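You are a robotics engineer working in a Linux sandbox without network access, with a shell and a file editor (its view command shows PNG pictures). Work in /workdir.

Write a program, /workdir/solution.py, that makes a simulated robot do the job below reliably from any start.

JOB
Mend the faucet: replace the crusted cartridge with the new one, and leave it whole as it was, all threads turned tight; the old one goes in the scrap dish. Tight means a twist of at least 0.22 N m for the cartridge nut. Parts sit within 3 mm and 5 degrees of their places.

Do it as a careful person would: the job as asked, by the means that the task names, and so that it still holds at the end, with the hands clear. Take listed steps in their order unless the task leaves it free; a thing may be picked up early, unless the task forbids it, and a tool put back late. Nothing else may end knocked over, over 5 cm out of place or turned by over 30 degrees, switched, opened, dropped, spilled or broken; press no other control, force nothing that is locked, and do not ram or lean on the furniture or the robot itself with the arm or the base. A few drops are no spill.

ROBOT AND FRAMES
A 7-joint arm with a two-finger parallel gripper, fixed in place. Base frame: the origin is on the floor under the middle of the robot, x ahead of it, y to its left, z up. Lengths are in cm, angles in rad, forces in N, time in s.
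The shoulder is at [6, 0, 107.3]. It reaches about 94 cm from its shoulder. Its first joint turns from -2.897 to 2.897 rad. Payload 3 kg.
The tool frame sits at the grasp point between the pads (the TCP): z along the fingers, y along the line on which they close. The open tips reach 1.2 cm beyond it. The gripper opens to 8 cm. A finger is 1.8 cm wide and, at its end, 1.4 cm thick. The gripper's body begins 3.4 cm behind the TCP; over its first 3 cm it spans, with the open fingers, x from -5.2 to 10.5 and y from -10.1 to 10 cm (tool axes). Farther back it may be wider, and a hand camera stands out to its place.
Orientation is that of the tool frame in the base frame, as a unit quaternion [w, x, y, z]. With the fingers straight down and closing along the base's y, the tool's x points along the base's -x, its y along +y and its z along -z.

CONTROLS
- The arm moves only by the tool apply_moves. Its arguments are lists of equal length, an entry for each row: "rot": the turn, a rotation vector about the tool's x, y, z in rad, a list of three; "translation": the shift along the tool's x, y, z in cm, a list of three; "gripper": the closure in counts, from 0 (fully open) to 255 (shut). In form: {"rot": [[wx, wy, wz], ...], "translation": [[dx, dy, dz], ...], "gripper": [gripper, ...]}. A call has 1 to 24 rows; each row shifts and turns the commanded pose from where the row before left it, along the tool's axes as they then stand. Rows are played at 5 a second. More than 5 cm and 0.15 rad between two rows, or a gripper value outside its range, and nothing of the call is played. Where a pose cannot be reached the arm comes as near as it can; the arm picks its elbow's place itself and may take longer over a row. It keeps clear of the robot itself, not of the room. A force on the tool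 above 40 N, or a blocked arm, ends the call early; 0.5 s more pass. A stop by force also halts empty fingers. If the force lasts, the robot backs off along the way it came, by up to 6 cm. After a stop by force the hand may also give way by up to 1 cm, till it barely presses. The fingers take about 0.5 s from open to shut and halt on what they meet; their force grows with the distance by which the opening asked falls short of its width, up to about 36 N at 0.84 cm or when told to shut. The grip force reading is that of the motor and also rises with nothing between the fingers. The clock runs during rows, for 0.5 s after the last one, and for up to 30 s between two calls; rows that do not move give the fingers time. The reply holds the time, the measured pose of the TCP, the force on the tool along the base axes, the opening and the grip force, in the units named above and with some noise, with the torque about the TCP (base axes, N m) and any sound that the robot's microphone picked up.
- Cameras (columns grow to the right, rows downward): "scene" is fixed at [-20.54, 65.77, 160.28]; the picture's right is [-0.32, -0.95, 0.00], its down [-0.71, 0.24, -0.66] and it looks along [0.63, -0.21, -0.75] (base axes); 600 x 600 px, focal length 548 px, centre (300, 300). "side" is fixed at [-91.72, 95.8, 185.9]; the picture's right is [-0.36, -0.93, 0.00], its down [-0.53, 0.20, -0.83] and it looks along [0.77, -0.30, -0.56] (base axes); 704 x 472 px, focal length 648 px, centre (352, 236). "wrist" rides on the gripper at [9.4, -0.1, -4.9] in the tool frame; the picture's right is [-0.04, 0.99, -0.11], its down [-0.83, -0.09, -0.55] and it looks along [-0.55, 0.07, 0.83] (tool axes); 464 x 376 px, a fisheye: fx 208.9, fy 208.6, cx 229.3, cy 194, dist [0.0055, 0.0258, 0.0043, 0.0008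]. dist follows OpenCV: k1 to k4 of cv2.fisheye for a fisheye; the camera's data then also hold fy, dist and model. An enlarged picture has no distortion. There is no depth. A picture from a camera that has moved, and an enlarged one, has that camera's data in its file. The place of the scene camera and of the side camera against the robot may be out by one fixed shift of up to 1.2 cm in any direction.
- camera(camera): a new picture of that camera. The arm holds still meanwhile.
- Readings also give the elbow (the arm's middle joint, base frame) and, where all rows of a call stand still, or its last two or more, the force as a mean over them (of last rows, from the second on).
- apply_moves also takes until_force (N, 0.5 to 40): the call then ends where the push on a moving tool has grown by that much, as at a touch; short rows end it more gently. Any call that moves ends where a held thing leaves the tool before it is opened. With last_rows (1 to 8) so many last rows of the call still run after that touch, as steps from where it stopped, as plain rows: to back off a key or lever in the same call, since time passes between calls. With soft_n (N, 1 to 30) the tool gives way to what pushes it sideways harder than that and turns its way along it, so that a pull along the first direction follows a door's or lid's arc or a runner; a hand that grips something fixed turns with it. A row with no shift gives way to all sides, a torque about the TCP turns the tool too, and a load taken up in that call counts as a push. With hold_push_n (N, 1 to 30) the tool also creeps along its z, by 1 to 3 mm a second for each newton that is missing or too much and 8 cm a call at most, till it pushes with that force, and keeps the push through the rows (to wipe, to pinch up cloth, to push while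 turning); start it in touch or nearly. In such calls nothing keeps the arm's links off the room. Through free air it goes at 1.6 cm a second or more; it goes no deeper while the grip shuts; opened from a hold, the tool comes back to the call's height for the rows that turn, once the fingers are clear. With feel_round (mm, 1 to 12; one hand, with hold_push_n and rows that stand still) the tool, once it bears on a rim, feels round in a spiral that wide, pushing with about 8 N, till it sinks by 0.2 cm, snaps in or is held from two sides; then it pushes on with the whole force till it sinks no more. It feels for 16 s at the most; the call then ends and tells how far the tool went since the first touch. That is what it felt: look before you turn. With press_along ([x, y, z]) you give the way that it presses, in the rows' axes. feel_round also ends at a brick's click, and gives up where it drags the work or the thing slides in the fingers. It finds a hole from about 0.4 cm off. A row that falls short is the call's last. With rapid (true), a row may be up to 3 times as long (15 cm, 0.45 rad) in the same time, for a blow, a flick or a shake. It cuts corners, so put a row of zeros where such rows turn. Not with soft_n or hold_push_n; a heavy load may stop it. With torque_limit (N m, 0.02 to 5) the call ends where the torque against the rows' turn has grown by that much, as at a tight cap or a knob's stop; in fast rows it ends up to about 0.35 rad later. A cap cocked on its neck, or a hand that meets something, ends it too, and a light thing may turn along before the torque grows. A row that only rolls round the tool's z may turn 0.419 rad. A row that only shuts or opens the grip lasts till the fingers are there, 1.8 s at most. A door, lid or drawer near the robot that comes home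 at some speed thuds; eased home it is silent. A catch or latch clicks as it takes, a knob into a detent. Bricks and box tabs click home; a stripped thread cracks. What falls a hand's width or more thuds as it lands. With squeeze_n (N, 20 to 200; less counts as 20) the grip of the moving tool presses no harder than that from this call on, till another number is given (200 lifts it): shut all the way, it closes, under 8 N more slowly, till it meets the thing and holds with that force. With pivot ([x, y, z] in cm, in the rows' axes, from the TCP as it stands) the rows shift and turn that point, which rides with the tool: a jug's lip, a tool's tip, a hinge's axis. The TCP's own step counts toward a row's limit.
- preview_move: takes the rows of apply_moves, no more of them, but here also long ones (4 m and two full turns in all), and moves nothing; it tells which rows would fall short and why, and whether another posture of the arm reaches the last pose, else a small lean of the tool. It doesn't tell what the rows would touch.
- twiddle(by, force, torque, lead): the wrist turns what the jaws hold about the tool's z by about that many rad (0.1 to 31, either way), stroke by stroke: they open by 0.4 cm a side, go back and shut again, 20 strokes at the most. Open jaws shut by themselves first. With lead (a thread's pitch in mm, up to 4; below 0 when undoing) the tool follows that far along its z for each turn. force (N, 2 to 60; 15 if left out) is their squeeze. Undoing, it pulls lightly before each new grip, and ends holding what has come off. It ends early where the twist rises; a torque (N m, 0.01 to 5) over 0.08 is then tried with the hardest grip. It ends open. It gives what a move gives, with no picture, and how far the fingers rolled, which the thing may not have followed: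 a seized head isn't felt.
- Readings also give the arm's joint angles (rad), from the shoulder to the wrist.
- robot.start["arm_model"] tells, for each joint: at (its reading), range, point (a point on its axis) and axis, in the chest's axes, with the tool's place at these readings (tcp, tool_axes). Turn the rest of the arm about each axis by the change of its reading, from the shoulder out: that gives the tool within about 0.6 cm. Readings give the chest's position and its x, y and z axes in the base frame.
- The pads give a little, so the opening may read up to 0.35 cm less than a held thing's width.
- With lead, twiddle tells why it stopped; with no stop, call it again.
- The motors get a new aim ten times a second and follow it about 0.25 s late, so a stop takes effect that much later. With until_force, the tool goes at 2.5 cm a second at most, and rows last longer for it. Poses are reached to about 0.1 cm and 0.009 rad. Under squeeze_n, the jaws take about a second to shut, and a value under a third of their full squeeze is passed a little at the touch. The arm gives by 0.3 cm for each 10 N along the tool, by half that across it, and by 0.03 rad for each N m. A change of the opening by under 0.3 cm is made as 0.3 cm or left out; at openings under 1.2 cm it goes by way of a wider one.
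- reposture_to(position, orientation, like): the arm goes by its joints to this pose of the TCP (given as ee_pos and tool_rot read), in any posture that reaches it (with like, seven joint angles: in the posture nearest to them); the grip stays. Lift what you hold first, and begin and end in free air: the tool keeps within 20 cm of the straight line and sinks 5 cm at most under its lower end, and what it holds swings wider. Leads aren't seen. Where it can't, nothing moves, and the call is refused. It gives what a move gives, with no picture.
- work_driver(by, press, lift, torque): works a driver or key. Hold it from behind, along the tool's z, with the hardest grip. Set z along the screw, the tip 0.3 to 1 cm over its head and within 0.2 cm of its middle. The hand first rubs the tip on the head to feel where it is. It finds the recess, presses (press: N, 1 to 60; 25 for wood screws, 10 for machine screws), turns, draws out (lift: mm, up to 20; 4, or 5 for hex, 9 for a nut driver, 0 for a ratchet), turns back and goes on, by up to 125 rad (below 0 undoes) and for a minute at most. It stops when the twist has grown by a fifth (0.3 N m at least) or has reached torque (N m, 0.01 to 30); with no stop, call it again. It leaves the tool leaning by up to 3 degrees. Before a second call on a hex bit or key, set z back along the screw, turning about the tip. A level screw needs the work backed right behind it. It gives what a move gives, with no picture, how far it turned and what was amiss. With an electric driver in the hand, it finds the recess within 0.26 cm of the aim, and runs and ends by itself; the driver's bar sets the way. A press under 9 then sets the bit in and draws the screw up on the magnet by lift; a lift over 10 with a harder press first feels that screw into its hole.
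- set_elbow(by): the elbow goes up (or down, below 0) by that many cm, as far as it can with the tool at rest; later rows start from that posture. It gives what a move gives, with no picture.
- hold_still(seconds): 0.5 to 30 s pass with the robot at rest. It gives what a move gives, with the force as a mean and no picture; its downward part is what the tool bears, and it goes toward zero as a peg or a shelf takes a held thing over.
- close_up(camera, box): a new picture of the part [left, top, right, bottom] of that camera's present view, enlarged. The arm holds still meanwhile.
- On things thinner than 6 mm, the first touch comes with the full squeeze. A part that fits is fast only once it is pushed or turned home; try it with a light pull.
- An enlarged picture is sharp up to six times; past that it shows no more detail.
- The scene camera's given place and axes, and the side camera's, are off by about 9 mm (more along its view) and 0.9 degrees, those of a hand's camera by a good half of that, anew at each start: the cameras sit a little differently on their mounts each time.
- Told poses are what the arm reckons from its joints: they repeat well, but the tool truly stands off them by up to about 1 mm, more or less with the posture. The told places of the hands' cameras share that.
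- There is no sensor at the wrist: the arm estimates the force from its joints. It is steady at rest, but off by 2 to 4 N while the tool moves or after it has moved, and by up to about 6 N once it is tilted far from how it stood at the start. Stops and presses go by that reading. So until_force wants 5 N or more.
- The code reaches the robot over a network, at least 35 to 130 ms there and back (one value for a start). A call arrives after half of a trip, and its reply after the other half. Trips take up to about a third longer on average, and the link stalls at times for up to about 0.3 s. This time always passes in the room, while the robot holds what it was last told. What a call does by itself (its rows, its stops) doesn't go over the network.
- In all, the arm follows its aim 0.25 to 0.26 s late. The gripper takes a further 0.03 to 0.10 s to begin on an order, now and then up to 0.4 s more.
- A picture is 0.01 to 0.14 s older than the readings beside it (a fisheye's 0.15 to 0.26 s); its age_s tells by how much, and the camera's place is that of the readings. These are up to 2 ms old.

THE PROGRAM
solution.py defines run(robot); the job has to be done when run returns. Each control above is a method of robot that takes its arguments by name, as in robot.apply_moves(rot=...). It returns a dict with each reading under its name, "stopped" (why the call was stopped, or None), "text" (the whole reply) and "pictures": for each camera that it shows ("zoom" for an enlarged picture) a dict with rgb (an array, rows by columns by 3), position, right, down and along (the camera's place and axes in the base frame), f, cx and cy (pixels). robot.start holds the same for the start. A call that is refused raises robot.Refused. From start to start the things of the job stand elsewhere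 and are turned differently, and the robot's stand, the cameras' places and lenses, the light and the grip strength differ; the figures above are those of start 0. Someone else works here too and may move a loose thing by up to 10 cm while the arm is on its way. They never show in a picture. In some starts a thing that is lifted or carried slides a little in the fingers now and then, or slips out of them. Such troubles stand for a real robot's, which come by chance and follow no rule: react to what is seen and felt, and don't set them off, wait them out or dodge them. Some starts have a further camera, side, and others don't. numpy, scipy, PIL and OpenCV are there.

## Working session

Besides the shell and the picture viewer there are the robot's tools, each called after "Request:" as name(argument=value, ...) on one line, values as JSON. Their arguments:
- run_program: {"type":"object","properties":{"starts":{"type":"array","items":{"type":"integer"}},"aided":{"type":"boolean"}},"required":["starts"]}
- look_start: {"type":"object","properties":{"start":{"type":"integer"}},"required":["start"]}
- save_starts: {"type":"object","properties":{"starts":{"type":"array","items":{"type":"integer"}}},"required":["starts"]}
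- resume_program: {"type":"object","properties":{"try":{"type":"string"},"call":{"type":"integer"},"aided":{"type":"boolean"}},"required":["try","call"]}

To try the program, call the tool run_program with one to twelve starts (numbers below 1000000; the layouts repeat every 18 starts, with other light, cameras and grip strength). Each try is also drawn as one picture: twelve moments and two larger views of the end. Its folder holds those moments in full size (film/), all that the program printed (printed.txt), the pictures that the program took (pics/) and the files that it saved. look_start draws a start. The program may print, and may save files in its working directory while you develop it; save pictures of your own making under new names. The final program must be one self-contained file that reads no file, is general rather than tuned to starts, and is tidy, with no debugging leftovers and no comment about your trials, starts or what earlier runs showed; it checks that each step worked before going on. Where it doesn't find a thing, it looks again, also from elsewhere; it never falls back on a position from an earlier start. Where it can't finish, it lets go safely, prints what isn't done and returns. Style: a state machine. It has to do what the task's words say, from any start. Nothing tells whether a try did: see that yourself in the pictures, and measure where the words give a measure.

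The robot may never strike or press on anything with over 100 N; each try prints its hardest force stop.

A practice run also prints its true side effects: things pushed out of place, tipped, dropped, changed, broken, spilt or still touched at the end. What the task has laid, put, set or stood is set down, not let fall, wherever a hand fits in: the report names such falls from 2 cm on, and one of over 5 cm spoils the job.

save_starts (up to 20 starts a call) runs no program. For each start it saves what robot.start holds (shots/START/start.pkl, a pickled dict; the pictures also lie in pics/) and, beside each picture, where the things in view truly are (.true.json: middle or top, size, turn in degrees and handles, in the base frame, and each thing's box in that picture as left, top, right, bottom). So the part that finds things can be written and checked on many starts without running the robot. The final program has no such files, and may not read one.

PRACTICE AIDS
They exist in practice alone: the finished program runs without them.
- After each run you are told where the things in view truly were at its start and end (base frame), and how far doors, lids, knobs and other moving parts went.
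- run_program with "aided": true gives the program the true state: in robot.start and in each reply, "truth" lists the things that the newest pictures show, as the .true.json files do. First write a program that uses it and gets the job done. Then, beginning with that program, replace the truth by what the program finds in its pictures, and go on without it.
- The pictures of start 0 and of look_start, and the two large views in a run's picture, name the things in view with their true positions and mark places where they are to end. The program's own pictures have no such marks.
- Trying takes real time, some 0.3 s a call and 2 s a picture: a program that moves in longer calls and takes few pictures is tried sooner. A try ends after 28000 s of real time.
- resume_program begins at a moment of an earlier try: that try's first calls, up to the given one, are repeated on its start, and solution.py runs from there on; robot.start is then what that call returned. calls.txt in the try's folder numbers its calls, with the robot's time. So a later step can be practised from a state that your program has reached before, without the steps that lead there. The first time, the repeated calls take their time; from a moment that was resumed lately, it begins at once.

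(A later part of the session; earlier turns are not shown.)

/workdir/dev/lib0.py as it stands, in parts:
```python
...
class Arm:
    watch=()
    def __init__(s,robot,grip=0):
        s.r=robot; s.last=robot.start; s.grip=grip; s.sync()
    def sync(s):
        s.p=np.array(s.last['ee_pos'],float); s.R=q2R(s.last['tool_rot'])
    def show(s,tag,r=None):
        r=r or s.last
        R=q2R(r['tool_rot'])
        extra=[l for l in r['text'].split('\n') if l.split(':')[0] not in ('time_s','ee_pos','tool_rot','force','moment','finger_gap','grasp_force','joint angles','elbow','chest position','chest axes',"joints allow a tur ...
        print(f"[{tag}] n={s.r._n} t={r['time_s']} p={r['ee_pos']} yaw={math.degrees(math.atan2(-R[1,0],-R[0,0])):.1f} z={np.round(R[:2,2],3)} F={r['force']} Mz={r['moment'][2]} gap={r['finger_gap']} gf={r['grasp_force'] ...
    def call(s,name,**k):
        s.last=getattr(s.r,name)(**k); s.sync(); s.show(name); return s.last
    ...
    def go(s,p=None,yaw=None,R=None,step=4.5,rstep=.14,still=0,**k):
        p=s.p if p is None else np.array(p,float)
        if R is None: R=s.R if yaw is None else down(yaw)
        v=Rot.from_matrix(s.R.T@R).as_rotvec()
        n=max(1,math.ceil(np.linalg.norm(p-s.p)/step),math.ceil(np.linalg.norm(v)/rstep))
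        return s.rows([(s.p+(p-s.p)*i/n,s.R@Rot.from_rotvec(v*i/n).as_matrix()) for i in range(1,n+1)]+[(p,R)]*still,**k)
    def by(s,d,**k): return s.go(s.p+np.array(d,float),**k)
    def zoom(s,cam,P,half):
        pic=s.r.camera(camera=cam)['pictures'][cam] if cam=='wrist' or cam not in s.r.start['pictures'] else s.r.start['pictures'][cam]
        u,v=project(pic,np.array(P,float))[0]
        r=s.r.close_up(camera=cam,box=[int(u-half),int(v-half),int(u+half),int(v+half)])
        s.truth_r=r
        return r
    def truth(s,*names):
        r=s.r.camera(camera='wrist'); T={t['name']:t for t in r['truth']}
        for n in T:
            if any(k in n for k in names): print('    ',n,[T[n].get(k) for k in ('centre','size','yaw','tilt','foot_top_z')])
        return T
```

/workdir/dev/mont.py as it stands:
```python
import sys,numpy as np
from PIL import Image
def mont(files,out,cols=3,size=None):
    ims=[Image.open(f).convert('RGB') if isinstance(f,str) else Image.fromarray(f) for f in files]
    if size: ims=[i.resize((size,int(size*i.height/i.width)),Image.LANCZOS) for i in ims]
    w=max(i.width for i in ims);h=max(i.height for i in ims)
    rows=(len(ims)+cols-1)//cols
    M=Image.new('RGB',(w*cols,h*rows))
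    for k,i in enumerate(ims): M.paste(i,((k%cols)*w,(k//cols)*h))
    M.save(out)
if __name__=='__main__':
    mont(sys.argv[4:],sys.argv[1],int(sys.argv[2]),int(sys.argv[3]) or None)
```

Request:
resume_program(try="004_start16", call=12, aided=true)

```text
start 16: the program crashed; ended at 36 s after 15 calls; force stops 0; side effects: faucet lever is still touched; picture: runs/005_start16/film.png
truly, at the start (base frame, cm): new cartridge middle [31.4, 75.4, 76.9], turned -117.0 degrees; faucet shroud middle [34.6, 46.2, 81.9], turned -48.0 degrees; faucet lever middle [37.1, 43.5, 85.4], turned -48.0 degrees; faucet scrap top [62.2, 20.0, 73.9], turned -68.0 degrees
truly, at the end (base frame, cm): new cartridge middle [31.4, 75.4, 76.9], turned -117.0 degrees; faucet shroud middle [34.6, 46.2, 81.9], turned -48.0 degrees; faucet lever middle [17.8, 55.7, 78.4], turned -48.0 degrees; crusted cartridge middle [34.5, 46.1, 82.5], turned -48.0 degrees; faucet scrap top [62.2, 20.0, 73.9], turned -68.0 degrees
[mv] n=3 t=26.6 p=[13.9, 57.16, 75.09] yaw=132.1 z=[0.001 0.002] F=[-1.2, -1.0, -1.2] Mz=0.05 gap=4.18 gf=17.8 stop= ['mean force: [-1.16, -1.09, -1.1]'] ('cet lever', [16.4, 54.4, 74.9], -48.0, 0)
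[mv] n=4 t=28.1 p=[13.91, 57.17, 75.09] yaw=132.1 z=[0.002 0.004] F=[-1.1, -0.8, -1.2] Mz=0.05 gap=4.4 gf=0.4 stop= ['mean force: [-1.17, -0.85, -1.2]'] ('cet lever', [16.5, 54.5, 74.9], -48.0, 0)
[mv] n=5 t=29.1 p=[13.9, 57.17, 75.09] yaw=132.1 z=[0.002 0.004] F=[-1.4, -0.9, -1.1] Mz=0.06 gap=4.69 gf=0.0 stop= ['mean force: [-1.29, -0.93, -1.14]'] ('cet lever', [16.6, 54.6, 74.9], -48.0, 0)
[mv] n=6 t=30.3 p=[13.9, 57.17, 75.1] yaw=132.1 z=[ 0.002 -0.001] F=[-0.7, -1.4, -1.2] Mz=0.04 gap=5.2 gf=0.0 stop= ['mean force: [-0.81, -1.13, -1.04]'] ('cet lever', [16.8, 54.8, 74.9], -48.0, 1)
[mv] n=7 t=31.4 p=[13.9, 57.17, 75.09] yaw=132.1 z=[ 0. -0.] F=[-0.7, -1.3, -1.2] Mz=0.04 gap=5.8 gf=0.1 stop= ['mean force: [-0.69, -1.31, -1.22]'] ('cet lever', [17.0, 55.0, 74.9], -48.0, 1)
[mv] n=8 t=32.6 p=[13.89, 57.17, 75.09] yaw=132.1 z=[ 0. -0.] F=[-0.7, -1.2, -1.3] Mz=0.04 gap=8.01 gf=0.1 stop= ['mean force: [-0.69, -1.18, -1.27]'] ('cet lever', [17.8, 55.7, 74.9], -48.0, 1)
[mv] n=9 t=34.2 p=[13.91, 57.15, 75.51] yaw=132.1 z=[ 0. -0.] F=[-2.3, -0.9, -2.3] Mz=-0.14 gap=8.01 gf=0.1 stop=  ('cet lever', [17.8, 55.7, 75.3], -48.0, 1)
[mv] n=10 t=36.0 p=[13.89, 57.14, 78.53] yaw=132.1 z=[ 0. -0.] F=[-0.8, -0.9, -3.9] Mz=-0.23 gap=8.01 gf=0.1 stop=  ('cet lever', [17.8, 55.7, 78.4], -48.0, 1)
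Traceback (most recent call last):
  File "solution.py", line 67, in run
    a.zoom('side',a.p,40)
    ~~~~~~^^^^^^^^^^^^^^^
  File "solution.py", line 50, in zoom
    r=s.r.close_up(camera=cam,box=[int(u-half),int(v-half),int(u+half),int(v+half)])
Refused: 475 is not a number from 0 to 472
```

```bash
cd /workdir; P=runs/005_start16/pics; ls $P | grep png | xargs; python3 dev/mont.py dev/a.png 2 500 $(ls $P/*zoom.png | tail -2)
```

```text
017_wrist.png 028_wrist.png 029_zoom.png 030_scene.png 031_zoom.png 032_side.png
```

View /workdir/dev/a.png

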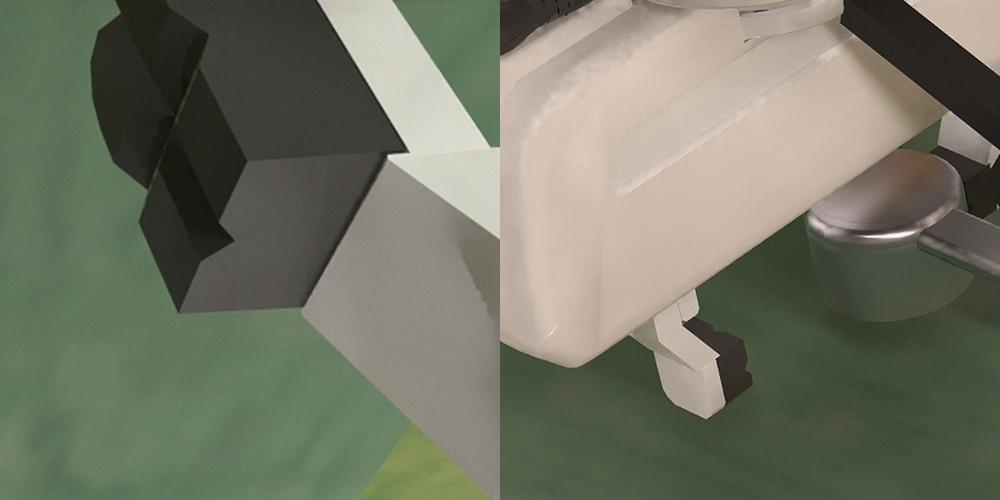

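```bash
cd /workdir; python3 - <<'E'
s=open('dev/lib0.py').read()
s=s.replace("        r=r or s.last\n","        r=r or s.last\n        if s.quiet and not r['stopped']: return\n")
s=s.replace("    watch=()","    watch=(); quiet=False")
s+='''    def T(s,k):
        for t in s.last['truth']:
            if k in t['name']: return t
    def hub(s):
        t=s.T('lever'); y=math.radians(t['yaw']); d=(t['size'][0]-t['size'][1])/2
        return np.array(t['centre'])-d*np.array([math.cos(y),math.sin(y),0]),y
'''
open('dev/lib0.py','w').write(s)
E
cat > dev/e3.py <<'E'
def run(robot):
    a=Arm(robot,255); a.watch=('lever',); a.truth()
    def stuck():
        h,y=a.hub(); return abs((h-a.p)@a.R[:,1])
    a.go(grip=80,still=1); print(stuck())
    a.go(grip=255,still=5,squeeze_n=20)
    a.go(grip=80,still=1); print('reclose',stuck())
    a.by([0,0,-.3],step=.1); a.go(grip=40,still=1); print('down',stuck())
    a.by([0,0,.3],step=.1); a.go(grip=0,still=1); print('up',stuck())
    a.by([0,0,1],step=.2)
E
cat dev/lib0.py dev/e3.py > solution.py
```

```text
(no output)
```

Request:
resume_program(try="004_start16", call=12, aided=true)

```text
start 16: the program ran to its end; ended at 37 s after 9 calls; force stops 0; side effects: faucet lever is still touched; picture: runs/006_start16/film.png
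truly, at the start (base frame, cm): new cartridge middle [31.4, 75.4, 76.9], turned -117.0 degrees; faucet shroud middle [34.6, 46.2, 81.9], turned -48.0 degrees; faucet lever middle [37.1, 43.5, 85.4], turned -48.0 degrees; faucet scrap top [62.2, 20.0, 73.9], turned -68.0 degrees
truly, at the end (base frame, cm): new cartridge middle [31.4, 75.4, 76.9], turned -117.0 degrees; faucet shroud middle [34.6, 46.2, 81.9], turned -48.0 degrees; faucet lever middle [17.8, 55.7, 75.9], turned -48.0 degrees; crusted cartridge middle [34.5, 46.1, 82.5], turned -48.0 degrees; faucet scrap top [62.2, 20.0, 73.9], turned -68.0 degrees
[mv] n=3 t=26.6 p=[13.89, 57.16, 75.09] yaw=132.1 z=[0.001 0.002] F=[-1.3, -0.9, -1.3] Mz=0.06 gap=5.47 gf=0.0 stop= ['mean force: [-1.24, -1.01, -1.15]'] ('cet lever', [16.9, 54.9, 74.9], -48.0, 1)
0.7168722792774017
[mv] n=4 t=29.0 p=[13.91, 57.17, 75.09] yaw=132.1 z=[0.002 0.004] F=[-1.2, -1.2, -1.4] Mz=0.06 gap=4.18 gf=18.3 stop= ['mean force: [-1.14, -1.09, -1.39]'] ('cet lever', [16.4, 54.4, 74.9], -48.0, 0)
[mv] n=5 t=30.2 p=[13.91, 57.17, 75.09] yaw=132.1 z=[0.002 0.004] F=[-1.2, -1.1, -1.5] Mz=0.04 gap=5.47 gf=0.0 stop= ['mean force: [-1.18, -1.11, -1.45]'] ('cet lever', [16.9, 54.9, 74.9], -48.0, 0)
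reclose 0.7168722792774017
[mv] n=6 t=31.3 p=[13.91, 57.19, 75.08] yaw=132.0 z=[0.004 0.005] F=[-1.3, -2.5, 4.9] Mz=0.01 gap=5.47 gf=0.2 stop=  ('cet lever', [16.9, 54.9, 74.9], -48.0, 0)
[mv] n=7 t=33.4 p=[13.9, 57.18, 75.07] yaw=132.0 z=[0.007 0.006] F=[-0.4, -1.9, -1.5] Mz=0.02 gap=6.77 gf=0.1 stop= ['mean force: [-0.53, -1.96, -1.4]'] ('cet lever', [17.4, 55.3, 74.9], -48.0, 0)
down 1.3565792275584514
[mv] n=8 t=34.5 p=[13.89, 57.15, 75.09] yaw=132.0 z=[ 0.005 -0.002] F=[-0.2, -1.2, -1.4] Mz=-0.04 gap=6.77 gf=0.1 stop=  ('cet lever', [17.4, 55.3, 74.9], -48.0, 1)
[mv] n=9 t=35.7 p=[13.93, 57.15, 75.1] yaw=132.0 z=[-0.001 -0.002] F=[-0.2, -1.1, -1.9] Mz=-0.02 gap=7.97 gf=0.1 stop= ['mean force: [-0.11, -1.06, -1.66]'] ('cet lever', [17.8, 55.7, 74.9], -48.0, 1)
up 1.9209901198205601
[mv] n=10 t=37.3 p=[13.94, 57.17, 76.04] yaw=132.0 z=[-0.001 -0.002] F=[-0.8, -2.0, -2.9] Mz=-0.19 gap=7.97 gf=0.1 stop=  ('cet lever', [17.8, 55.7, 75.9], -48.0, 1)
```

```bash
cd /workdir; cat > dev/e3.py <<'E'
def run(robot):
    a=Arm(robot,0); a.watch=('lever',); a.truth(); a.quiet=True
    rng=np.random.default_rng(0)
    def stuck():
        h,y=a.hub(); return round(abs((h-a.p)@a.R[:,1]),2)
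    a.go(grip=255,still=6,squeeze_n=20)
    a.by([0,0,2],step=.1); a.show('pull')
    a.by([0,0,3],step=.5); a.show('lift')
    a.go([13.9,57.1,90.5],step=2); a.go([13.9,57.1,76],step=1)
    a.by([0,0,-2],step=.15,until_force=6); a.go(grip=0,still=1); print('first',stuck())
    for sq in (20,200):
      for dy in (0,.1,.26,.4,-.6,.8):
        for dz in (.1,.7):
            h,y=a.hub()
            a.go(h+[0,0,4],y+math.pi+dy,step=1)
            if a.hub()[0][2]>h[2]+1: print('carried'); return
            a.go(h+[0,0,dz],step=1)
            a.go(grip=255,still=6,squeeze_n=sq); g=a.last['finger_gap'],a.last['grasp_force']
            a.by([0,0,1],step=.5); a.by([0,0,-1],step=.2)
            a.go(grip=60,still=1); st=stuck(); print(sq,dy,dz,g,st)
            if st>.5:
                p,R=a.p,a.R
                a.go(R=R@Rot.from_rotvec([0,.14,0]).as_matrix(),rstep=.02); a.show('tilt')
                a.go(R=R); a.go(grip=30,still=1); print(' tilt',stuck())
            a.go(grip=0)
E
cat dev/lib0.py dev/e3.py > solution.py
```

```text
(no output)
```

Request:
resume_program(try="004_start16", call=3, aided=true)

```text
start 16: the program ran to its end; ended at 287 s after 176 calls; force stops 0; side effects: none; picture: runs/007_start16/film.png
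truly, at the start (base frame, cm): new cartridge middle [31.4, 75.4, 76.9], turned -117.0 degrees; faucet shroud middle [34.6, 46.2, 81.9], turned -48.0 degrees; faucet lever middle [37.1, 43.5, 85.4], turned -48.0 degrees; faucet scrap top [62.2, 20.0, 73.9], turned -68.0 degrees
truly, at the end (base frame, cm): new cartridge middle [31.4, 75.4, 76.9], turned -117.0 degrees; faucet shroud middle [34.6, 46.2, 81.9], turned -48.0 degrees; faucet lever middle [16.2, 53.8, 74.9], turned -45.0 degrees; crusted cartridge middle [34.5, 46.1, 82.5], turned -48.0 degrees; faucet scrap top [62.2, 20.0, 73.9], turned -68.0 degrees
[mv] n=8 t=26.1 p=[13.93, 57.15, 75.13] yaw=132.0 z=[-0.002  0.001] F=[-1.8, -0.6, 1.5] Mz=0.19 gap=4.18 gf=18.0 stop=stopped in row 9: the force on the tool changed by as much a  ('cet lever', [16.4, 54.4, 74.9], -48.0, 0)
first 0.0
20 0 0.1 (4.2, 18.2) 0.06
20 0 0.7 (4.17, 17.5) 0.0
20 0.1 0.1 (4.17, 17.9) 0.0
20 0.1 0.7 (4.15, 17.7) 0.08
20 0.26 0.1 (4.15, 18.0) 0.06
20 0.26 0.7 (4.13, 17.8) 0.0
20 0.4 0.1 (4.2, 17.8) 0.0
20 0.4 0.7 (4.15, 17.4) 0.0
20 -0.6 0.1 (4.11, 18.1) 0.02
20 -0.6 0.7 (4.15, 18.3) 0.0
20 0.8 0.1 (4.2, 17.9) 0.0
20 0.8 0.7 (4.17, 18.5) 0.05
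200 0 0.1 (4.18, 45.3) 0.0
200 0 0.7 (4.17, 45.0) 0.07
200 0.1 0.1 (4.17, 44.3) 0.08
200 0.1 0.7 (4.15, 45.1) 0.0
200 0.26 0.1 (4.17, 44.8) 0.09
200 0.26 0.7 (4.17, 44.7) 0.05
200 0.4 0.1 (4.18, 45.0) 0.0
200 0.4 0.7 (4.15, 45.3) 0.09
200 -0.6 0.1 (4.11, 44.8) 0.1
200 -0.6 0.7 (4.17, 44.4) 0.0
200 0.8 0.1 (4.18, 44.4) 0.1
200 0.8 0.7 (4.15, 44.9) 0.0
```

```bash
cd /workdir; cat > dev/c16.py <<'E'
c=np.array([34.6,46.2,81.9]); yaw=math.radians(-48); top=86.8; z0=73.5
ex=np.array([math.cos(yaw),math.sin(yaw),0]); ey=np.array([-ex[1],ex[0],0]); Y=yaw+math.pi/2
def at(p,z): return [p[0],p[1],z]
def chk(a):
    if a.last['finger_gap']<.3: a.truth(''); raise SystemExit('lost')
def park(a,d,h):
    a.go(at(c+d,a.p[2]),step=2); chk(a)
    a.go(at(a.p,z0+h+1),step=1); chk(a)
    a.by([0,0,-2],step=.15,until_force=6)
    a.go(grip=0,still=2)
    a.go(at(a.p,top+6),yaw=Y)
E
cat > dev/e3.py <<'E'
def run(robot):
    a=Arm(robot,0); a.watch=('shroud',)
    a.go(at(a.p,top+6)); a.go(at(c,top+4),Y); a.zoom('wrist',c,45)
    a.go(at(c,c[2]+.6),step=1)
    a.go(grip=255,still=4,squeeze_n=25)
    for i in range(4): a.by([0,0,.2],step=.1)
    a.by([0,0,7],step=.5); chk(a)
    a.zoom('wrist',a.p,60); a.zoom('scene',c,40); a.zoom('side',a.p,40)
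    park(a,-22*ex+2*ey,2.4)
    a.watch=('nut',)
    a.go(at(c,top+4),Y); a.zoom('wrist',c,45); T=a.truth('nut','crust')
    a.go(at(c,T['cartridge nut']['centre'][2]+.4),step=1)
    for k in range(4):
        r=a.call('twiddle',by=-6,force=30,lead=-2); a.grip=0 
        if r['grasp_force']>3: a.grip=255; break
    a.zoom('scene',c,40)
E
cat dev/lib0.py dev/c16.py dev/e3.py > solution.py; head -14 runs/007*/calls.txt
```

```text
1 1.8 s apply_moves
2 4.8 s apply_moves
3 6.7 s apply_moves
4 6.8 s camera
5 10.8 s apply_moves
6 15.3 s apply_moves
7 17.1 s apply_moves
8 20.1 s apply_moves
9 23.7 s apply_moves
10 26.1 s apply_moves
11 27.3 s apply_moves
12 28.6 s apply_moves
13 30.0 s apply_moves
14 34.0 s apply_moves
```

Request:
resume_program(try="007_start16", call=11, aided=true)

```text
start 16: the program ran to its end; ended at 137 s after 32 calls; force stops 0; side effects: faucet nut is still touched; picture: runs/008_start16/film.png
truly, at the start (base frame, cm): new cartridge middle [31.4, 75.4, 76.9], turned -117.0 degrees; faucet shroud middle [34.6, 46.2, 81.9], turned -48.0 degrees; faucet lever middle [37.1, 43.5, 85.4], turned -48.0 degrees; faucet scrap top [62.2, 20.0, 73.9], turned -68.0 degrees
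truly, at the end (base frame, cm): new cartridge middle [31.4, 75.4, 76.9], turned -117.0 degrees; cartridge nut middle [34.6, 46.2, 83.0], turned 86.0 degrees; faucet shroud middle [21.4, 63.9, 75.3], turned -48.0 degrees; faucet lever middle [16.4, 54.4, 74.9], turned -48.0 degrees; crusted cartridge middle [34.5, 46.1, 82.5], turned -48.0 degrees; faucet scrap top [62.2, 20.0, 73.9], turned -68.0 degrees; leaflet middle [64.6, 53.9, 86.7], turned -68.0 degrees; scrap dish middle [62.2, 20.0, 74.9], turned -68.0 degrees
yaw=41.9 z=[0.001 0.009] F=[-3.3, -3.1, -2.7] Mz=-0.09 gap=5.68 gf=22.1 stop= ['heard: pop'] ('et shroud', [34.7, 46.3, 82.9], -48.0, 0)
[mv] n=12 t=44.8 p=[34.59, 46.21, 90.41] yaw=41.9 z=[0.002 0.001] F=[1.2, -1.3, -2.7] Mz=-0.29 gap=5.7 gf=22.7 stop=  ('et shroud', [34.6, 46.2, 89.8], -48.0, 0)
[mv] n=19 t=48.2 p=[21.46, 63.9, 90.36] yaw=41.9 z=[0.002 0.001] F=[-1.2, -1.1, -0.2] Mz=0.07 gap=5.7 gf=22.8 stop=  ('et shroud', [21.4, 63.9, 89.7], -48.0, 0)
[mv] n=20 t=51.6 p=[21.45, 63.89, 76.92] yaw=41.9 z=[0.001 0.003] F=[-0.6, -1.3, -0.4] Mz=0.13 gap=5.7 gf=22.4 stop=  ('et shroud', [21.5, 63.9, 76.3], -48.0, 0)
[mv] n=21 t=54.2 p=[21.46, 63.94, 75.97] yaw=41.9 z=[0. 0.] F=[-1.5, -2.2, -0.2] Mz=0.05 gap=5.7 gf=23.1 stop=stopped in row 10: the force on the tool changed by as much   ('et shroud', [21.4, 63.9, 75.3], -48.0, 0)
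[mv] n=22 t=55.6 p=[21.46, 63.94, 75.96] yaw=41.9 z=[0.001 0.003] F=[-1.4, -2.2, -0.6] Mz=0.04 gap=7.99 gf=0.0 stop= ['mean force: [-1.41, -2.15, -0.5]'] ('et shroud', [21.4, 63.9, 75.3], -48.0, 0)
[mv] n=23 t=57.0 p=[21.39, 63.85, 92.73] yaw=41.9 z=[0.002 0.001] F=[0.1, -0.7, -0.9] Mz=0.08 gap=7.99 gf=0.0 stop=  ('et shroud', [21.4, 63.9, 75.3], -48.0, 0)
[mv] n=24 t=58.5 p=[34.55, 46.09, 90.79] yaw=41.9 z=[-0.002  0.006] F=[-2.3, -0.3, -0.2] Mz=0.02 gap=7.99 gf=0.0 stop=  ('ridge nut', [34.6, 46.2, 82.1], -163.0, 0)
     cartridge nut [[34.6, 46.2, 82.1], [5.1, 5.1, 2.4], -163.0, 0, [80.9, 83.3]]
     crusted cartridge [[34.5, 46.1, 82.5], [3.5, 3.8, 6.8], -48.0, 0, [79.1, 85.9]]
[mv] n=28 t=61.1 p=[34.63, 46.13, 82.55] yaw=41.9 z=[0.001 0.003] F=[-1.7, -1.3, -0.4] Mz=0.03 gap=7.99 gf=0.0 stop=  ('ridge nut', [34.6, 46.2, 82.1], -163.0, 0)
[twiddle] n=29 t=85.2 p=[34.61, 46.23, 82.66] yaw=-153.8 z=[0.001 0.004] F=[-1.6, -2.0, -1.3] Mz=-0.12 gap=6.43 gf=0.1 stop= ['mean force: [-1.58, -1.96, -1.25]', 'fingers rolled: -6.004', 'strokes: 3'] ('ridge nut', [34.6, 46.2, 82.3], -178.0, 0)
[twiddle] n=30 t=117.4 p=[34.67, 46.24, 82.85] yaw=-170.0 z=[-0.007  0.013] F=[-0.7, -2.4, -1.0] Mz=0.03 gap=6.43 gf=0.0 stop= ['mean force: [-0.69, -2.44, -1.04]', 'fingers rolled: -6.004', 'strokes: 3'] ('ridge nut', [34.6, 46.2, 82.4], 166.0, 0)
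[twiddle] n=31 t=136.5 p=[34.67, 46.11, 83.45] yaw=-69.8 z=[-0.011  0.012] F=[-1.1, -1.1, -3.0] Mz=0.0 gap=5.02 gf=26.6 stop=it has come off its thread and is still held ['fingers rolled: -4.887', 'strokes: 3', 'stopped: it has come off its thread and is still held'] ('ridge nut', [34.6, 46.2, 83.0], 86.0, 2)
```

```bash
cd /workdir; head -c 3500 runs/008*/printed.txt; P=runs/008_start16/pics; python3 dev/mont.py dev/a.png 3 500 $(ls $P/*zoom.png | tail -6)
```

```text
[mv] n=2 t=28.6 p=[13.93, 57.15, 92.82] yaw=132.0 z=[-0.002  0.001] F=[-1.8, -0.5, 0.0] Mz=0.0 gap=7.99 gf=0.1 stop=  ('et shroud', [34.6, 46.2, 81.9], -48.0, 0)
[mv] n=3 t=31.6 p=[34.64, 46.22, 90.83] yaw=41.8 z=[-0.002  0.006] F=[-1.7, 0.0, -2.6] Mz=-0.04 gap=7.99 gf=0.0 stop=  ('et shroud', [34.6, 46.2, 81.9], -48.0, 0)
[mv] n=6 t=34.1 p=[34.67, 46.22, 82.52] yaw=41.9 z=[-0.001  0.004] F=[-1.7, -0.6, 0.2] Mz=0.14 gap=7.99 gf=0.1 stop=  ('et shroud', [34.6, 46.2, 81.9], -48.0, 0)
[mv] n=7 t=36.7 p=[34.62, 46.21, 82.55] yaw=41.9 z=[-0.001  0.004] F=[-1.7, -0.7, -0.3] Mz=0.1 gap=5.68 gf=22.2 stop= ['mean force: [-1.63, -0.65, -0.12]'] ('et shroud', [34.6, 46.2, 81.9], -48.0, 0)
[mv] n=8 t=37.9 p=[34.62, 46.21, 82.55] yaw=41.9 z=[-0.001  0.004] F=[-1.1, 0.2, -5.7] Mz=0.1 gap=5.68 gf=22.3 stop=  ('et shroud', [34.6, 46.2, 81.9], -48.0, 0)
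[mv] n=9 t=39.1 p=[34.62, 46.21, 82.55] yaw=41.9 z=[-0.001  0.004] F=[-1.0, 0.5, -12.0] Mz=0.09 gap=5.68 gf=22.1 stop=  ('et shroud', [34.6, 46.2, 81.9], -48.0, 0)
[mv] n=10 t=40.2 p=[34.62, 46.21, 82.56] yaw=41.9 z=[-0.001  0.004] F=[-0.9, 0.5, -18.2] Mz=0.08 gap=5.68 gf=22.1 stop=  ('et shroud', [34.6, 46.2, 81.9], -48.0, 0)
[mv] n=11 t=41.4 p=[34.65, 46.33, 83.56] yaw=41.9 z=[0.001 0.009] F=[-3.3, -3.1, -2.7] Mz=-0.09 gap=5.68 gf=22.1 stop= ['heard: pop'] ('et shroud', [34.7, 46.3, 82.9], -48.0, 0)
[mv] n=12 t=44.8 p=[34.59, 46.21, 90.41] yaw=41.9 z=[0.002 0.001] F=[1.2, -1.3, -2.7] Mz=-0.29 gap=5.7 gf=22.7 stop=  ('et shroud', [34.6, 46.2, 89.8], -48.0, 0)
[mv] n=19 t=48.2 p=[21.46, 63.9, 90.36] yaw=41.9 z=[0.002 0.001] F=[-1.2, -1.1, -0.2] Mz=0.07 gap=5.7 gf=22.8 stop=  ('et shroud', [21.4, 63.9, 89.7], -48.0, 0)
[mv] n=20 t=51.6 p=[21.45, 63.89, 76.92] yaw=41.9 z=[0.001 0.003] F=[-0.6, -1.3, -0.4] Mz=0.13 gap=5.7 gf=22.4 stop=  ('et shroud', [21.5, 63.9, 76.3], -48.0, 0)
[mv] n=21 t=54.2 p=[21.46, 63.94, 75.97] yaw=41.9 z=[0. 0.] F=[-1.5, -2.2, -0.2] Mz=0.05 gap=5.7 gf=23.1 stop=stopped in row 10: the force on the tool changed by as much   ('et shroud', [21.4, 63.9, 75.3], -48.0, 0)
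[mv] n=22 t=55.6 p=[21.46, 63.94, 75.96] yaw=41.9 z=[0.001 0.003] F=[-1.4, -2.2, -0.6] Mz=0.04 gap=7.99 gf=0.0 stop= ['mean force: [-1.41, -2.15, -0.5]'] ('et shroud', [21.4, 63.9, 75.3], -48.0, 0)
[mv] n=23 t=57.0 p=[21.39, 63.85, 92.73] yaw=41.9 z=[0.002 0.001] F=[0.1, -0.7, -0.9] Mz=0.08 gap=7.99 gf=0.0 stop=  ('et shroud', [21.4, 63.9, 75.3], -48.0, 0)
[mv] n=24 t=58.5 p=[34.55, 46.09, 90.79] yaw=41.9 z=[-0.002  0.006] F=[-2.3, -0.3, -0.2] Mz=0.02 gap=7.99 gf=0.0 stop=  ('ridge nut', [34.6, 46.2, 82.1], -163.0, 0)
     cartridge nut [[34.6, 46.2, 82.1], [5.1, 5.1, 2.4], -163.0, 0, [80.9, 83.3]]
     crusted cartridge [[34.5, 46.1, 82.5], [3.5, 3.8, 6.8], -48.0, 0, [79.1, 85.9]]
[mv] n=28 t=61.1 p=[34.63, 46.13, 82.55] yaw=41.9 z=[0.001 0.003] F=[-1.7, -1.3, -0.4] Mz=0.03 gap=7.99 gf=0.0 stop=  ('ridge nut', [34.6, 46.2, 82.1], -163.0, 0)
[twiddle] n=29 t=85.2 p=[34.61, 46.23, 82.66] yaw=-153.8 z=[0.001 0.004] F=[-1.6, -2.0, -1.3] Mz=-0.12 gap=6.43 gf=0.1 stop= ['mean force: [-1.58, -1.96, -1.25]', 'fingers rolled: -6.004', 'strokes: 3'] ('ridge nut', [34.6, 46.2, 82.3], -178.0, 0)
[twiddle] n=30 t=117.4 p=[34.67, 46.24, 82.85] yaw=-170.0 z=[-0.007  0.013] F=[-0.7, -2.4, -1.0] Mz=0.03 gap=6.43 gf=0.0 stop= ['mean force: [-0.69, -2.44, -1.04]', 'fingers rolled: -6.004', 'strokes: 3'] ('ridge nut', [34.6, 46.2, 82.4], 166.0, 0)
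[twiddle] n=31 t=136.5 p=[34.67, 46.11, 83.45] yaw=-69.8 z=[-0.011  0.012] F=[-1.1, -1.1, -3
```

View /workdir/dev/a.png

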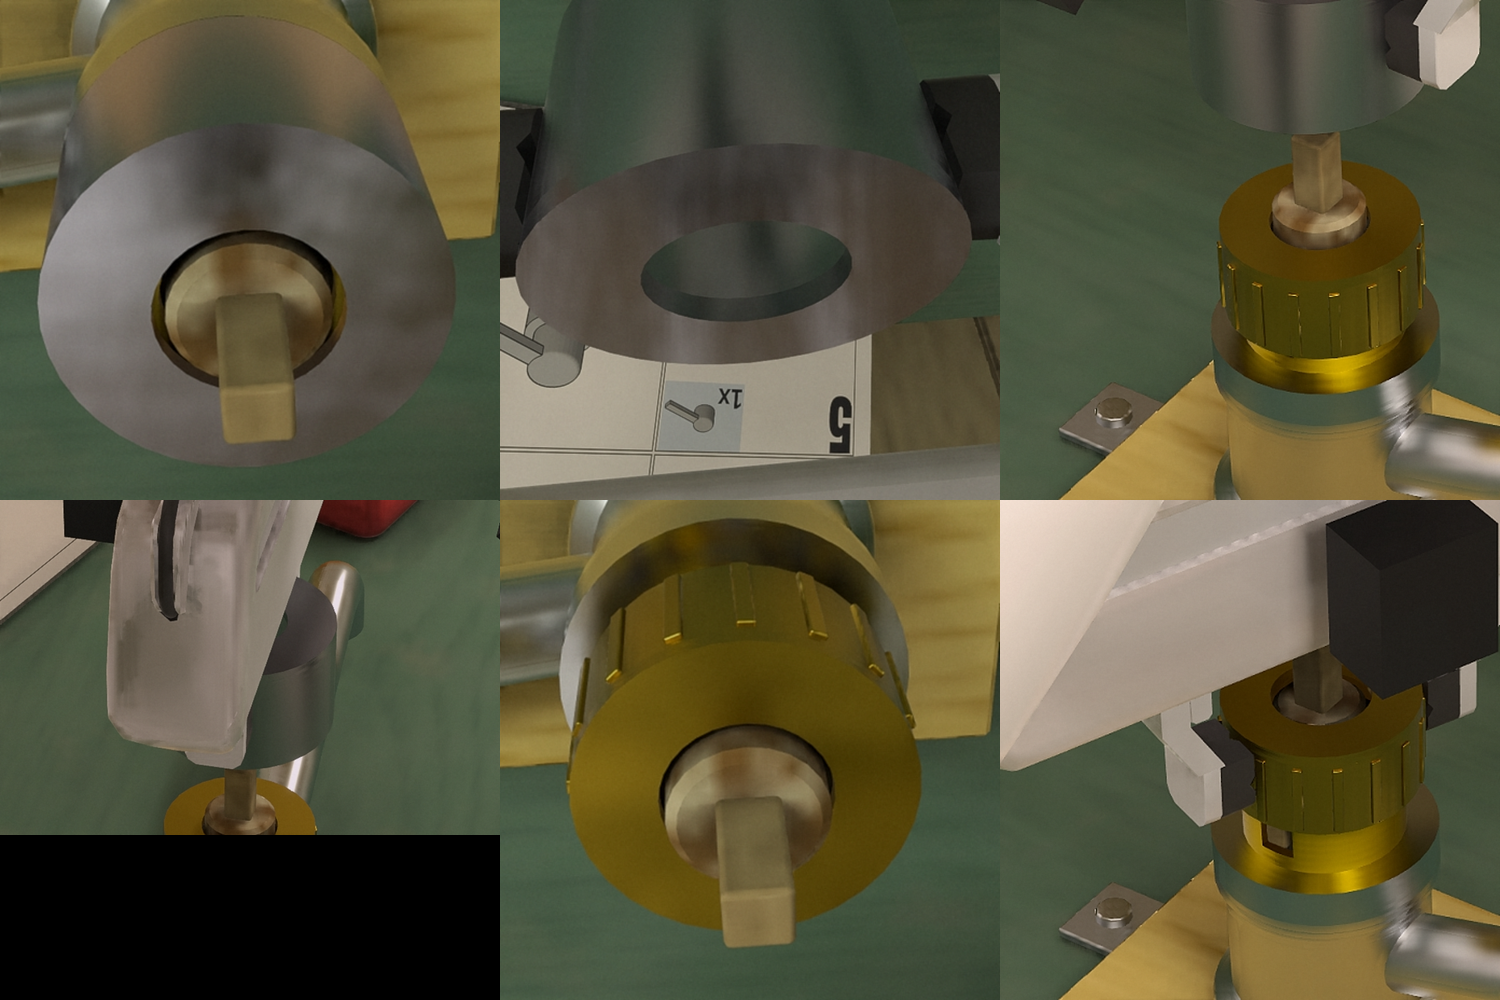

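```bash
cd /workdir; cat > dev/e3.py <<'E'
def run(robot):
    a=Arm(robot,255); a.watch=('nut',); a.quiet=True
    a.by([0,0,7],step=.5); chk(a); a.go(yaw=Y)
    a.zoom('scene',c,40)
    park(a,-15*ex-12*ey,1.6)
    a.watch=('crust',); a.quiet=False
    a.go(at(c,top+4),Y); a.zoom('wrist',c,45)
    a.go(at(c,85.2),step=1)
    a.go(grip=255,still=4,squeeze_n=25)
    for i in range(3): a.by([0,0,.2],step=.1)
    a.by([0,0,7],step=.5); chk(a)
    a.zoom('scene',c+[0,0,3],45); a.quiet=True
    a.go([62.2,20,a.p[2]],step=2); chk(a)
    a.go(at(a.p,z0+7.5),step=1); chk(a)
    a.by([0,0,-2],step=.15,until_force=6)
    a.go(grip=0,still=2)
    a.go(at(a.p,top+6),yaw=Y)
    a.go(at(c,top+2),Y); a.zoom('wrist',c,45)
    a.go(at(c+ey*9,top+4),Y); a.zoom('wrist',c,45)
    n=np.array([31.4,75.4,76.9]); yn=math.radians(-117+90); a.watch=('new',)
    a.go(at(n,top+4),yn+math.pi); a.go(at(n,84)); a.zoom('wrist',n,60);  a.quiet=False
    a.go(at(n,79.6),step=1)
    a.go(grip=255,still=4,squeeze_n=25)
    a.go(at(n,92),step=1); chk(a); a.zoom('wrist',a.p-[0,0,2.5],70)
    a.go(at(c,92),Y+math.pi,step=2); chk(a)
    a.go(at(c,88.5),step=1,still=2)
    a.by([0,0,-3.6],step=.15,until_force=6)
E
cat dev/lib0.py dev/c16.py dev/e3.py > solution.py; tail -2 runs/008*/calls.txt
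```

```text
42 136.6 s camera
43 136.7 s close_up
```

Request:
resume_program(try="008_start16", call=41, aided=true)

```text
start 16: the program crashed; ended at 151 s after 12 calls; force stops 1, the hardest at 59 N; side effects: none; picture: runs/009_start16/film.png
truly, at the start (base frame, cm): new cartridge middle [31.4, 75.4, 76.9], turned -117.0 degrees; faucet shroud middle [34.6, 46.2, 81.9], turned -48.0 degrees; faucet lever middle [37.1, 43.5, 85.4], turned -48.0 degrees; faucet scrap top [62.2, 20.0, 73.9], turned -68.0 degrees
truly, at the end (base frame, cm): 
[mv] n=7 t=145.9 p=[35.23, 51.15, 81.27] yaw=-47.9 z=[-0.026 -0.01 ] F=[-1.0, -1.8, 2.5] Mz=0.1 gap=5.03 gf=27.4 stop=stopped in row 13: the force on the tool passed its limit at  ('ridge nut', [35.1, 51.2, 81.1], 108.0, 14)
[mv] n=8 t=147.2 p=[35.21, 51.14, 81.27] yaw=-48.1 z=[-0.026 -0.01 ] F=[-1.9, -1.4, 2.3] Mz=0.06 gap=5.03 gf=27.6 stop=stopped in row 3: the force on the tool changed by as much a  ('ridge nut', [35.1, 51.2, 81.1], 108.0, 14)
[mv] n=11 t=150.5 p=[30.13, 51.72, 79.37] yaw=-47.9 z=[-0.026 -0.01 ] F=[-0.4, -0.8, 0.4] Mz=-0.19 gap=8.01 gf=0.1 stop= 
Traceback (most recent call last):
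  File "solution.py", line 82, in run
    a.go(at(c,top+4),Y); a.zoom('wrist',c,45)
                         ~~~~~~^^^^^^^^^^^^^^
  File "solution.py", line 51, in zoom
    r=s.r.close_up(camera=cam,box=[int(u-half),int(v-half),int(u+half),int(v+half)])
Refused: 397 is not a number from 0 to 376
```

```bash
cd /workdir; head -c 1800 runs/009*/printed.txt; P=runs/009_start16/pics; python3 dev/mont.py dev/a.png 4 480 $(ls $P/*zoom.png | tail -7)
```

```text
[mv] n=7 t=145.9 p=[35.23, 51.15, 81.27] yaw=-47.9 z=[-0.026 -0.01 ] F=[-1.0, -1.8, 2.5] Mz=0.1 gap=5.03 gf=27.4 stop=stopped in row 13: the force on the tool passed its limit at  ('ridge nut', [35.1, 51.2, 81.1], 108.0, 14)
[mv] n=8 t=147.2 p=[35.21, 51.14, 81.27] yaw=-48.1 z=[-0.026 -0.01 ] F=[-1.9, -1.4, 2.3] Mz=0.06 gap=5.03 gf=27.6 stop=stopped in row 3: the force on the tool changed by as much a  ('ridge nut', [35.1, 51.2, 81.1], 108.0, 14)
[mv] n=11 t=150.5 p=[30.13, 51.72, 79.37] yaw=-47.9 z=[-0.026 -0.01 ] F=[-0.4, -0.8, 0.4] Mz=-0.19 gap=8.01 gf=0.1 stop= 
Traceback (most recent call last):
  File "solution.py", line 82, in run
    a.go(at(c,top+4),Y); a.zoom('wrist',c,45)
                         ~~~~~~^^^^^^^^^^^^^^
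  File "solution.py", line 51, in zoom
    r=s.r.close_up(camera=cam,box=[int(u-half),int(v-half),int(u+half),int(v+half)])
Refused: 397 is not a number from 0 to 376
```

View /workdir/dev/a.png

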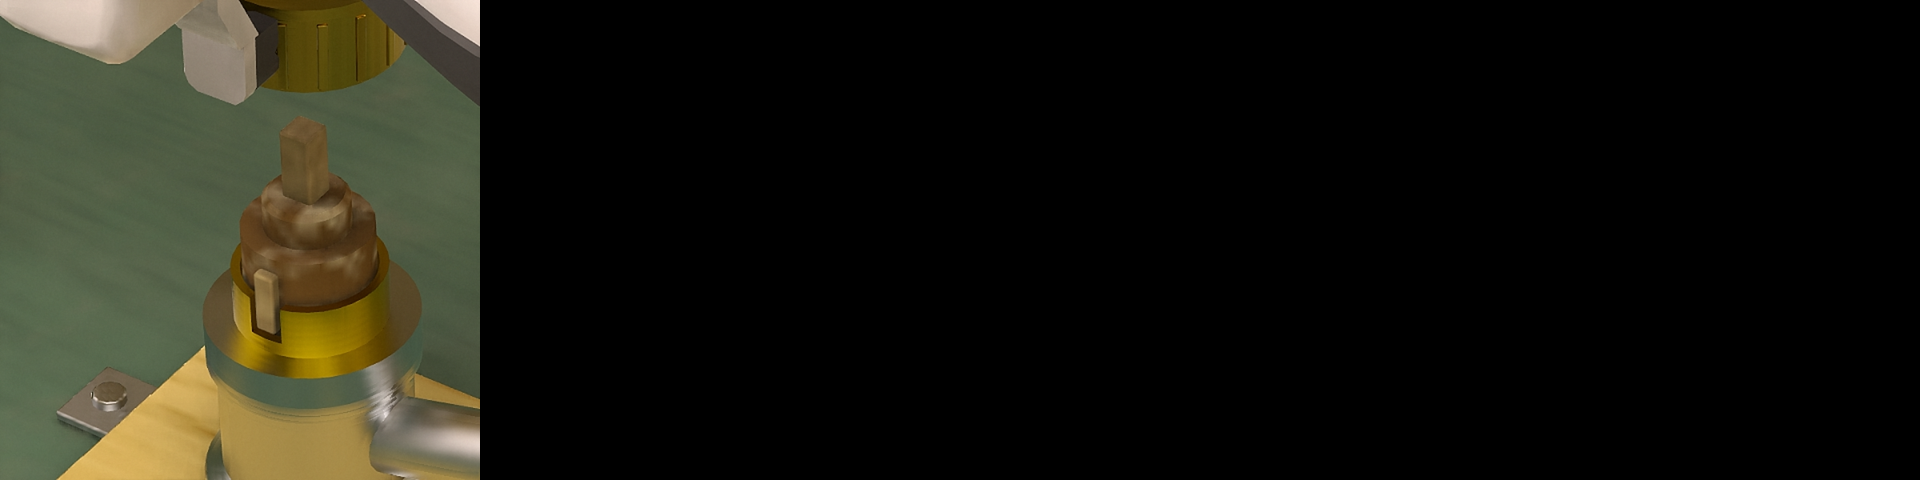

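```bash
cd /workdir; python3 - <<'E'
s=open('dev/lib0.py').read()
s=s.replace("""        v=Rot.from_matrix(s.R.T@R).as_rotvec()
""","""        v=Rot.from_matrix(s.R.T@R).as_rotvec()
        az=lambda q: math.atan2(q[1],q[0]-6)
        j=s.last['joint angles'][6]+az(p)-az(s.p)+v[2]
        if abs(j+.785)>math.pi:
            dz=v[2]-2*math.pi*np.sign(j+.785)
            s.go(R=s.R@Rot.from_rotvec([0,0,dz/2]).as_matrix())
            v=Rot.from_matrix(s.R.T@R).as_rotvec()
""")
s=s.replace("box=[int(u-half),int(v-half),int(u+half),int(v+half)]","box=[max(0,int(u-half)),max(0,int(v-half)),min(pic['rgb'].shape[1],int(u+half)),min(pic['rgb'].shape[0],int(v+half))]")
open('dev/lib0.py','w').write(s)
E
sed -i 's/yn=math.radians(-117+90)/yn=math.radians(-117)/; s/a.go(at(c,92),Y+math.pi,step=2)/a.go(at(c,92),yaw+math.pi,step=2)/' dev/e3.py
cat dev/lib0.py dev/c16.py dev/e3.py > solution.py
```

```text
(no output)
```

Request:
resume_program(try="008_start16", call=41, aided=true)

```text
start 16: the program ran to its end; ended at 211 s after 44 calls; force stops 0; side effects: faucet cartridge is still touched; picture: runs/010_start16/film.png
truly, at the start (base frame, cm): new cartridge middle [31.4, 75.4, 76.9], turned -117.0 degrees; faucet shroud middle [34.6, 46.2, 81.9], turned -48.0 degrees; faucet lever middle [37.1, 43.5, 85.4], turned -48.0 degrees; faucet scrap top [62.2, 20.0, 73.9], turned -68.0 degrees
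truly, at the end (base frame, cm): new cartridge middle [34.3, 46.2, 85.0], turned -48.0 degrees; cartridge nut middle [15.6, 49.3, 74.7], turned -162.0 degrees; faucet shroud middle [21.4, 63.9, 75.3], turned -48.0 degrees; faucet lever middle [16.4, 54.4, 74.9], turned -48.0 degrees; crusted cartridge middle [62.3, 20.0, 77.3], turned -48.0 degrees; faucet scrap top [62.2, 20.0, 73.9], turned -68.0 degrees; leaflet middle [64.6, 53.9, 86.7], turned -68.0 degrees; scrap dish middle [62.2, 20.0, 74.9], turned -68.0 degrees
33, 90.8] yaw=42.2 z=[-0.004 -0.006] F=[0.2, -2.4, -1.5] Mz=0.09 gap=8.01 gf=0.0 stop=  ('cartridge', [34.5, 46.1, 82.5], -48.0, 0)
[mv] n=15 t=162.4 p=[34.58, 46.32, 85.17] yaw=42.1 z=[-0.    -0.004] F=[-0.6, 0.3, -1.0] Mz=0.11 gap=8.01 gf=0.1 stop=  ('cartridge', [34.5, 46.1, 82.5], -48.0, 0)
[mv] n=16 t=167.0 p=[34.61, 46.29, 85.18] yaw=41.9 z=[-0.    -0.004] F=[-0.5, 0.2, -1.2] Mz=0.09 gap=0.9 gf=31.7 stop= ['mean force: [-0.59, 0.26, -1.1]'] ('cartridge', [34.5, 46.2, 82.5], -48.0, 0)
[mv] n=17 t=168.2 p=[34.61, 46.29, 85.18] yaw=41.9 z=[-0.    -0.004] F=[-0.2, 1.0, -6.8] Mz=0.14 gap=0.9 gf=31.9 stop=  ('cartridge', [34.5, 46.2, 82.5], -48.0, 0)
[mv] n=18 t=169.4 p=[34.61, 46.29, 85.18] yaw=41.9 z=[-0.    -0.004] F=[-0.3, 1.0, -12.9] Mz=0.14 gap=0.9 gf=31.4 stop=  ('cartridge', [34.5, 46.2, 82.5], -48.0, 0)
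[mv] n=19 t=170.6 p=[34.59, 46.26, 85.38] yaw=42.1 z=[-0.002 -0.005] F=[-1.3, 1.1, -16.2] Mz=0.01 gap=0.9 gf=31.3 stop=  ('cartridge', [34.5, 46.1, 82.7], -48.0, 0)
[mv] n=20 t=174.1 p=[34.59, 46.27, 92.89] yaw=42.1 z=[-0.    -0.004] F=[-0.9, -2.0, -2.4] Mz=-0.01 gap=0.9 gf=31.2 stop=  ('cartridge', [34.4, 46.1, 90.2], -48.0, 0)
[mv] n=25 t=184.8 p=[62.4, 20.17, 79.95] yaw=42.1 z=[-0.    -0.004] F=[-1.3, -2.5, -0.4] Mz=0.05 gap=0.9 gf=31.3 stop=stopped in row 12: the force on the tool changed by as much   ('cartridge', [62.3, 20.0, 77.3], -48.0, 0)
[mv] n=38 t=196.0 p=[31.19, 75.33, 79.8] yaw=63.1 z=[-0.     0.004] F=[-0.3, -0.9, 0.5] Mz=0.0 gap=8.01 gf=0.0 stop=  ('cartridge', [31.4, 75.4, 76.9], -117.0, 0)
[mv] n=39 t=200.6 p=[31.17, 75.32, 79.76] yaw=63.1 z=[-0.     0.004] F=[-0.2, -1.0, 0.5] Mz=0.0 gap=0.85 gf=26.2 stop= ['mean force: [-0.27, -0.97, 0.37]'] ('cartridge', [31.1, 75.6, 76.9], -117.0, 0)
[mv] n=40 t=203.7 p=[31.23, 75.3, 92.11] yaw=63.0 z=[-0.     0.004] F=[-0.2, -0.9, -2.4] Mz=-0.22 gap=0.85 gf=26.3 stop=  ('cartridge', [31.2, 75.6, 89.3], -117.0, 0)
[mv] n=43 t=207.4 p=[34.52, 46.09, 92.05] yaw=131.9 z=[-0.001 -0.002] F=[-0.1, -0.1, -2.0] Mz=0.0 gap=0.85 gf=26.4 stop=  ('cartridge', [34.2, 46.2, 89.2], -48.0, 0)
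[mv] n=44 t=209.2 p=[34.47, 46.11, 88.6] yaw=132.0 z=[0.002 0.005] F=[-1.4, -1.1, 0.3] Mz=0.12 gap=0.85 gf=26.3 stop= ['mean force: [-1.57, -1.03, 0.25]'] ('cartridge', [34.2, 46.2, 85.7], -48.0, 1)
[mv] n=45 t=211.4 p=[34.56, 46.1, 87.82] yaw=132.0 z=[-0.     0.004] F=[-0.9, -0.4, 1.0] Mz=0.08 gap=0.83 gf=26.6 stop=stopped in row 8: the force on the tool changed by as much a  ('cartridge', [34.3, 46.2, 85.0], -48.0, 0)
```

```bash
cd /workdir; head -c 1500 runs/010*/printed.txt; P=runs/010_start16/pics; python3 dev/mont.py dev/a.png 3 500 $(ls $P/*zoom.png | tail -6)
```

```text
[mv] n=9 t=156.2 p=[15.63, 49.3, 75.21] yaw=41.9 z=[-0.001  0.004] F=[0.1, -1.4, 1.4] Mz=0.04 gap=5.02 gf=26.5 stop=stopped in row 9: the force on the tool changed by as much a  ('ridge nut', [15.6, 49.3, 74.7], -162.0, 0)
[mv] n=12 t=160.5 p=[34.71, 46.33, 90.8] yaw=42.2 z=[-0.004 -0.006] F=[0.2, -2.4, -1.5] Mz=0.09 gap=8.01 gf=0.0 stop=  ('cartridge', [34.5, 46.1, 82.5], -48.0, 0)
[mv] n=15 t=162.4 p=[34.58, 46.32, 85.17] yaw=42.1 z=[-0.    -0.004] F=[-0.6, 0.3, -1.0] Mz=0.11 gap=8.01 gf=0.1 stop=  ('cartridge', [34.5, 46.1, 82.5], -48.0, 0)
[mv] n=16 t=167.0 p=[34.61, 46.29, 85.18] yaw=41.9 z=[-0.    -0.004] F=[-0.5, 0.2, -1.2] Mz=0.09 gap=0.9 gf=31.7 stop= ['mean force: [-0.59, 0.26, -1.1]'] ('cartridge', [34.5, 46.2, 82.5], -48.0, 0)
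[mv] n=17 t=168.2 p=[34.61, 46.29, 85.18] yaw=41.9 z=[-0.    -0.004] F=[-0.2, 1.0, -6.8] Mz=0.14 gap=0.9 gf=31.9 stop=  ('cartridge', [34.5, 46.2, 82.5], -48.0, 0)
[mv] n=18 t=169.4 p=[34.61, 46.29, 85.18] yaw=41.9 z=[-0.    -0.004] F=[-0.3, 1.0, -12.9] Mz=0.14 gap=0.9 gf=31.4 stop=  ('cartridge', [34.5, 46.2, 82.5], -48.0, 0)
[mv] n=19 t=170.6 p=[34.59, 46.26, 85.38] yaw=42.1 z=[-0.002 -0.005] F=[-1.3, 1.1, -16.2] Mz=0.01 gap=0.9 gf=31.3 stop=  ('cartridge', [34.5, 46.1, 82.7], -48.0, 0)
[mv] n=20 t=174.1 p=[34.59, 46.27, 92.89] yaw=42.1 z=[-0.    -0.004] F=[-0.9, -2.0, -2.4] Mz=-0.01 gap=0.9 gf=31.2 stop=  ('cartridge', [34.4, 46.1, 90.2], -48.0, 0)
[mv] n=25 t=184.8 p=[62.4, 20.17, 79.95] yaw=42.1 z=[-0.    -0.004] F=[-1.3, -2.5, -0.4] Mz
```

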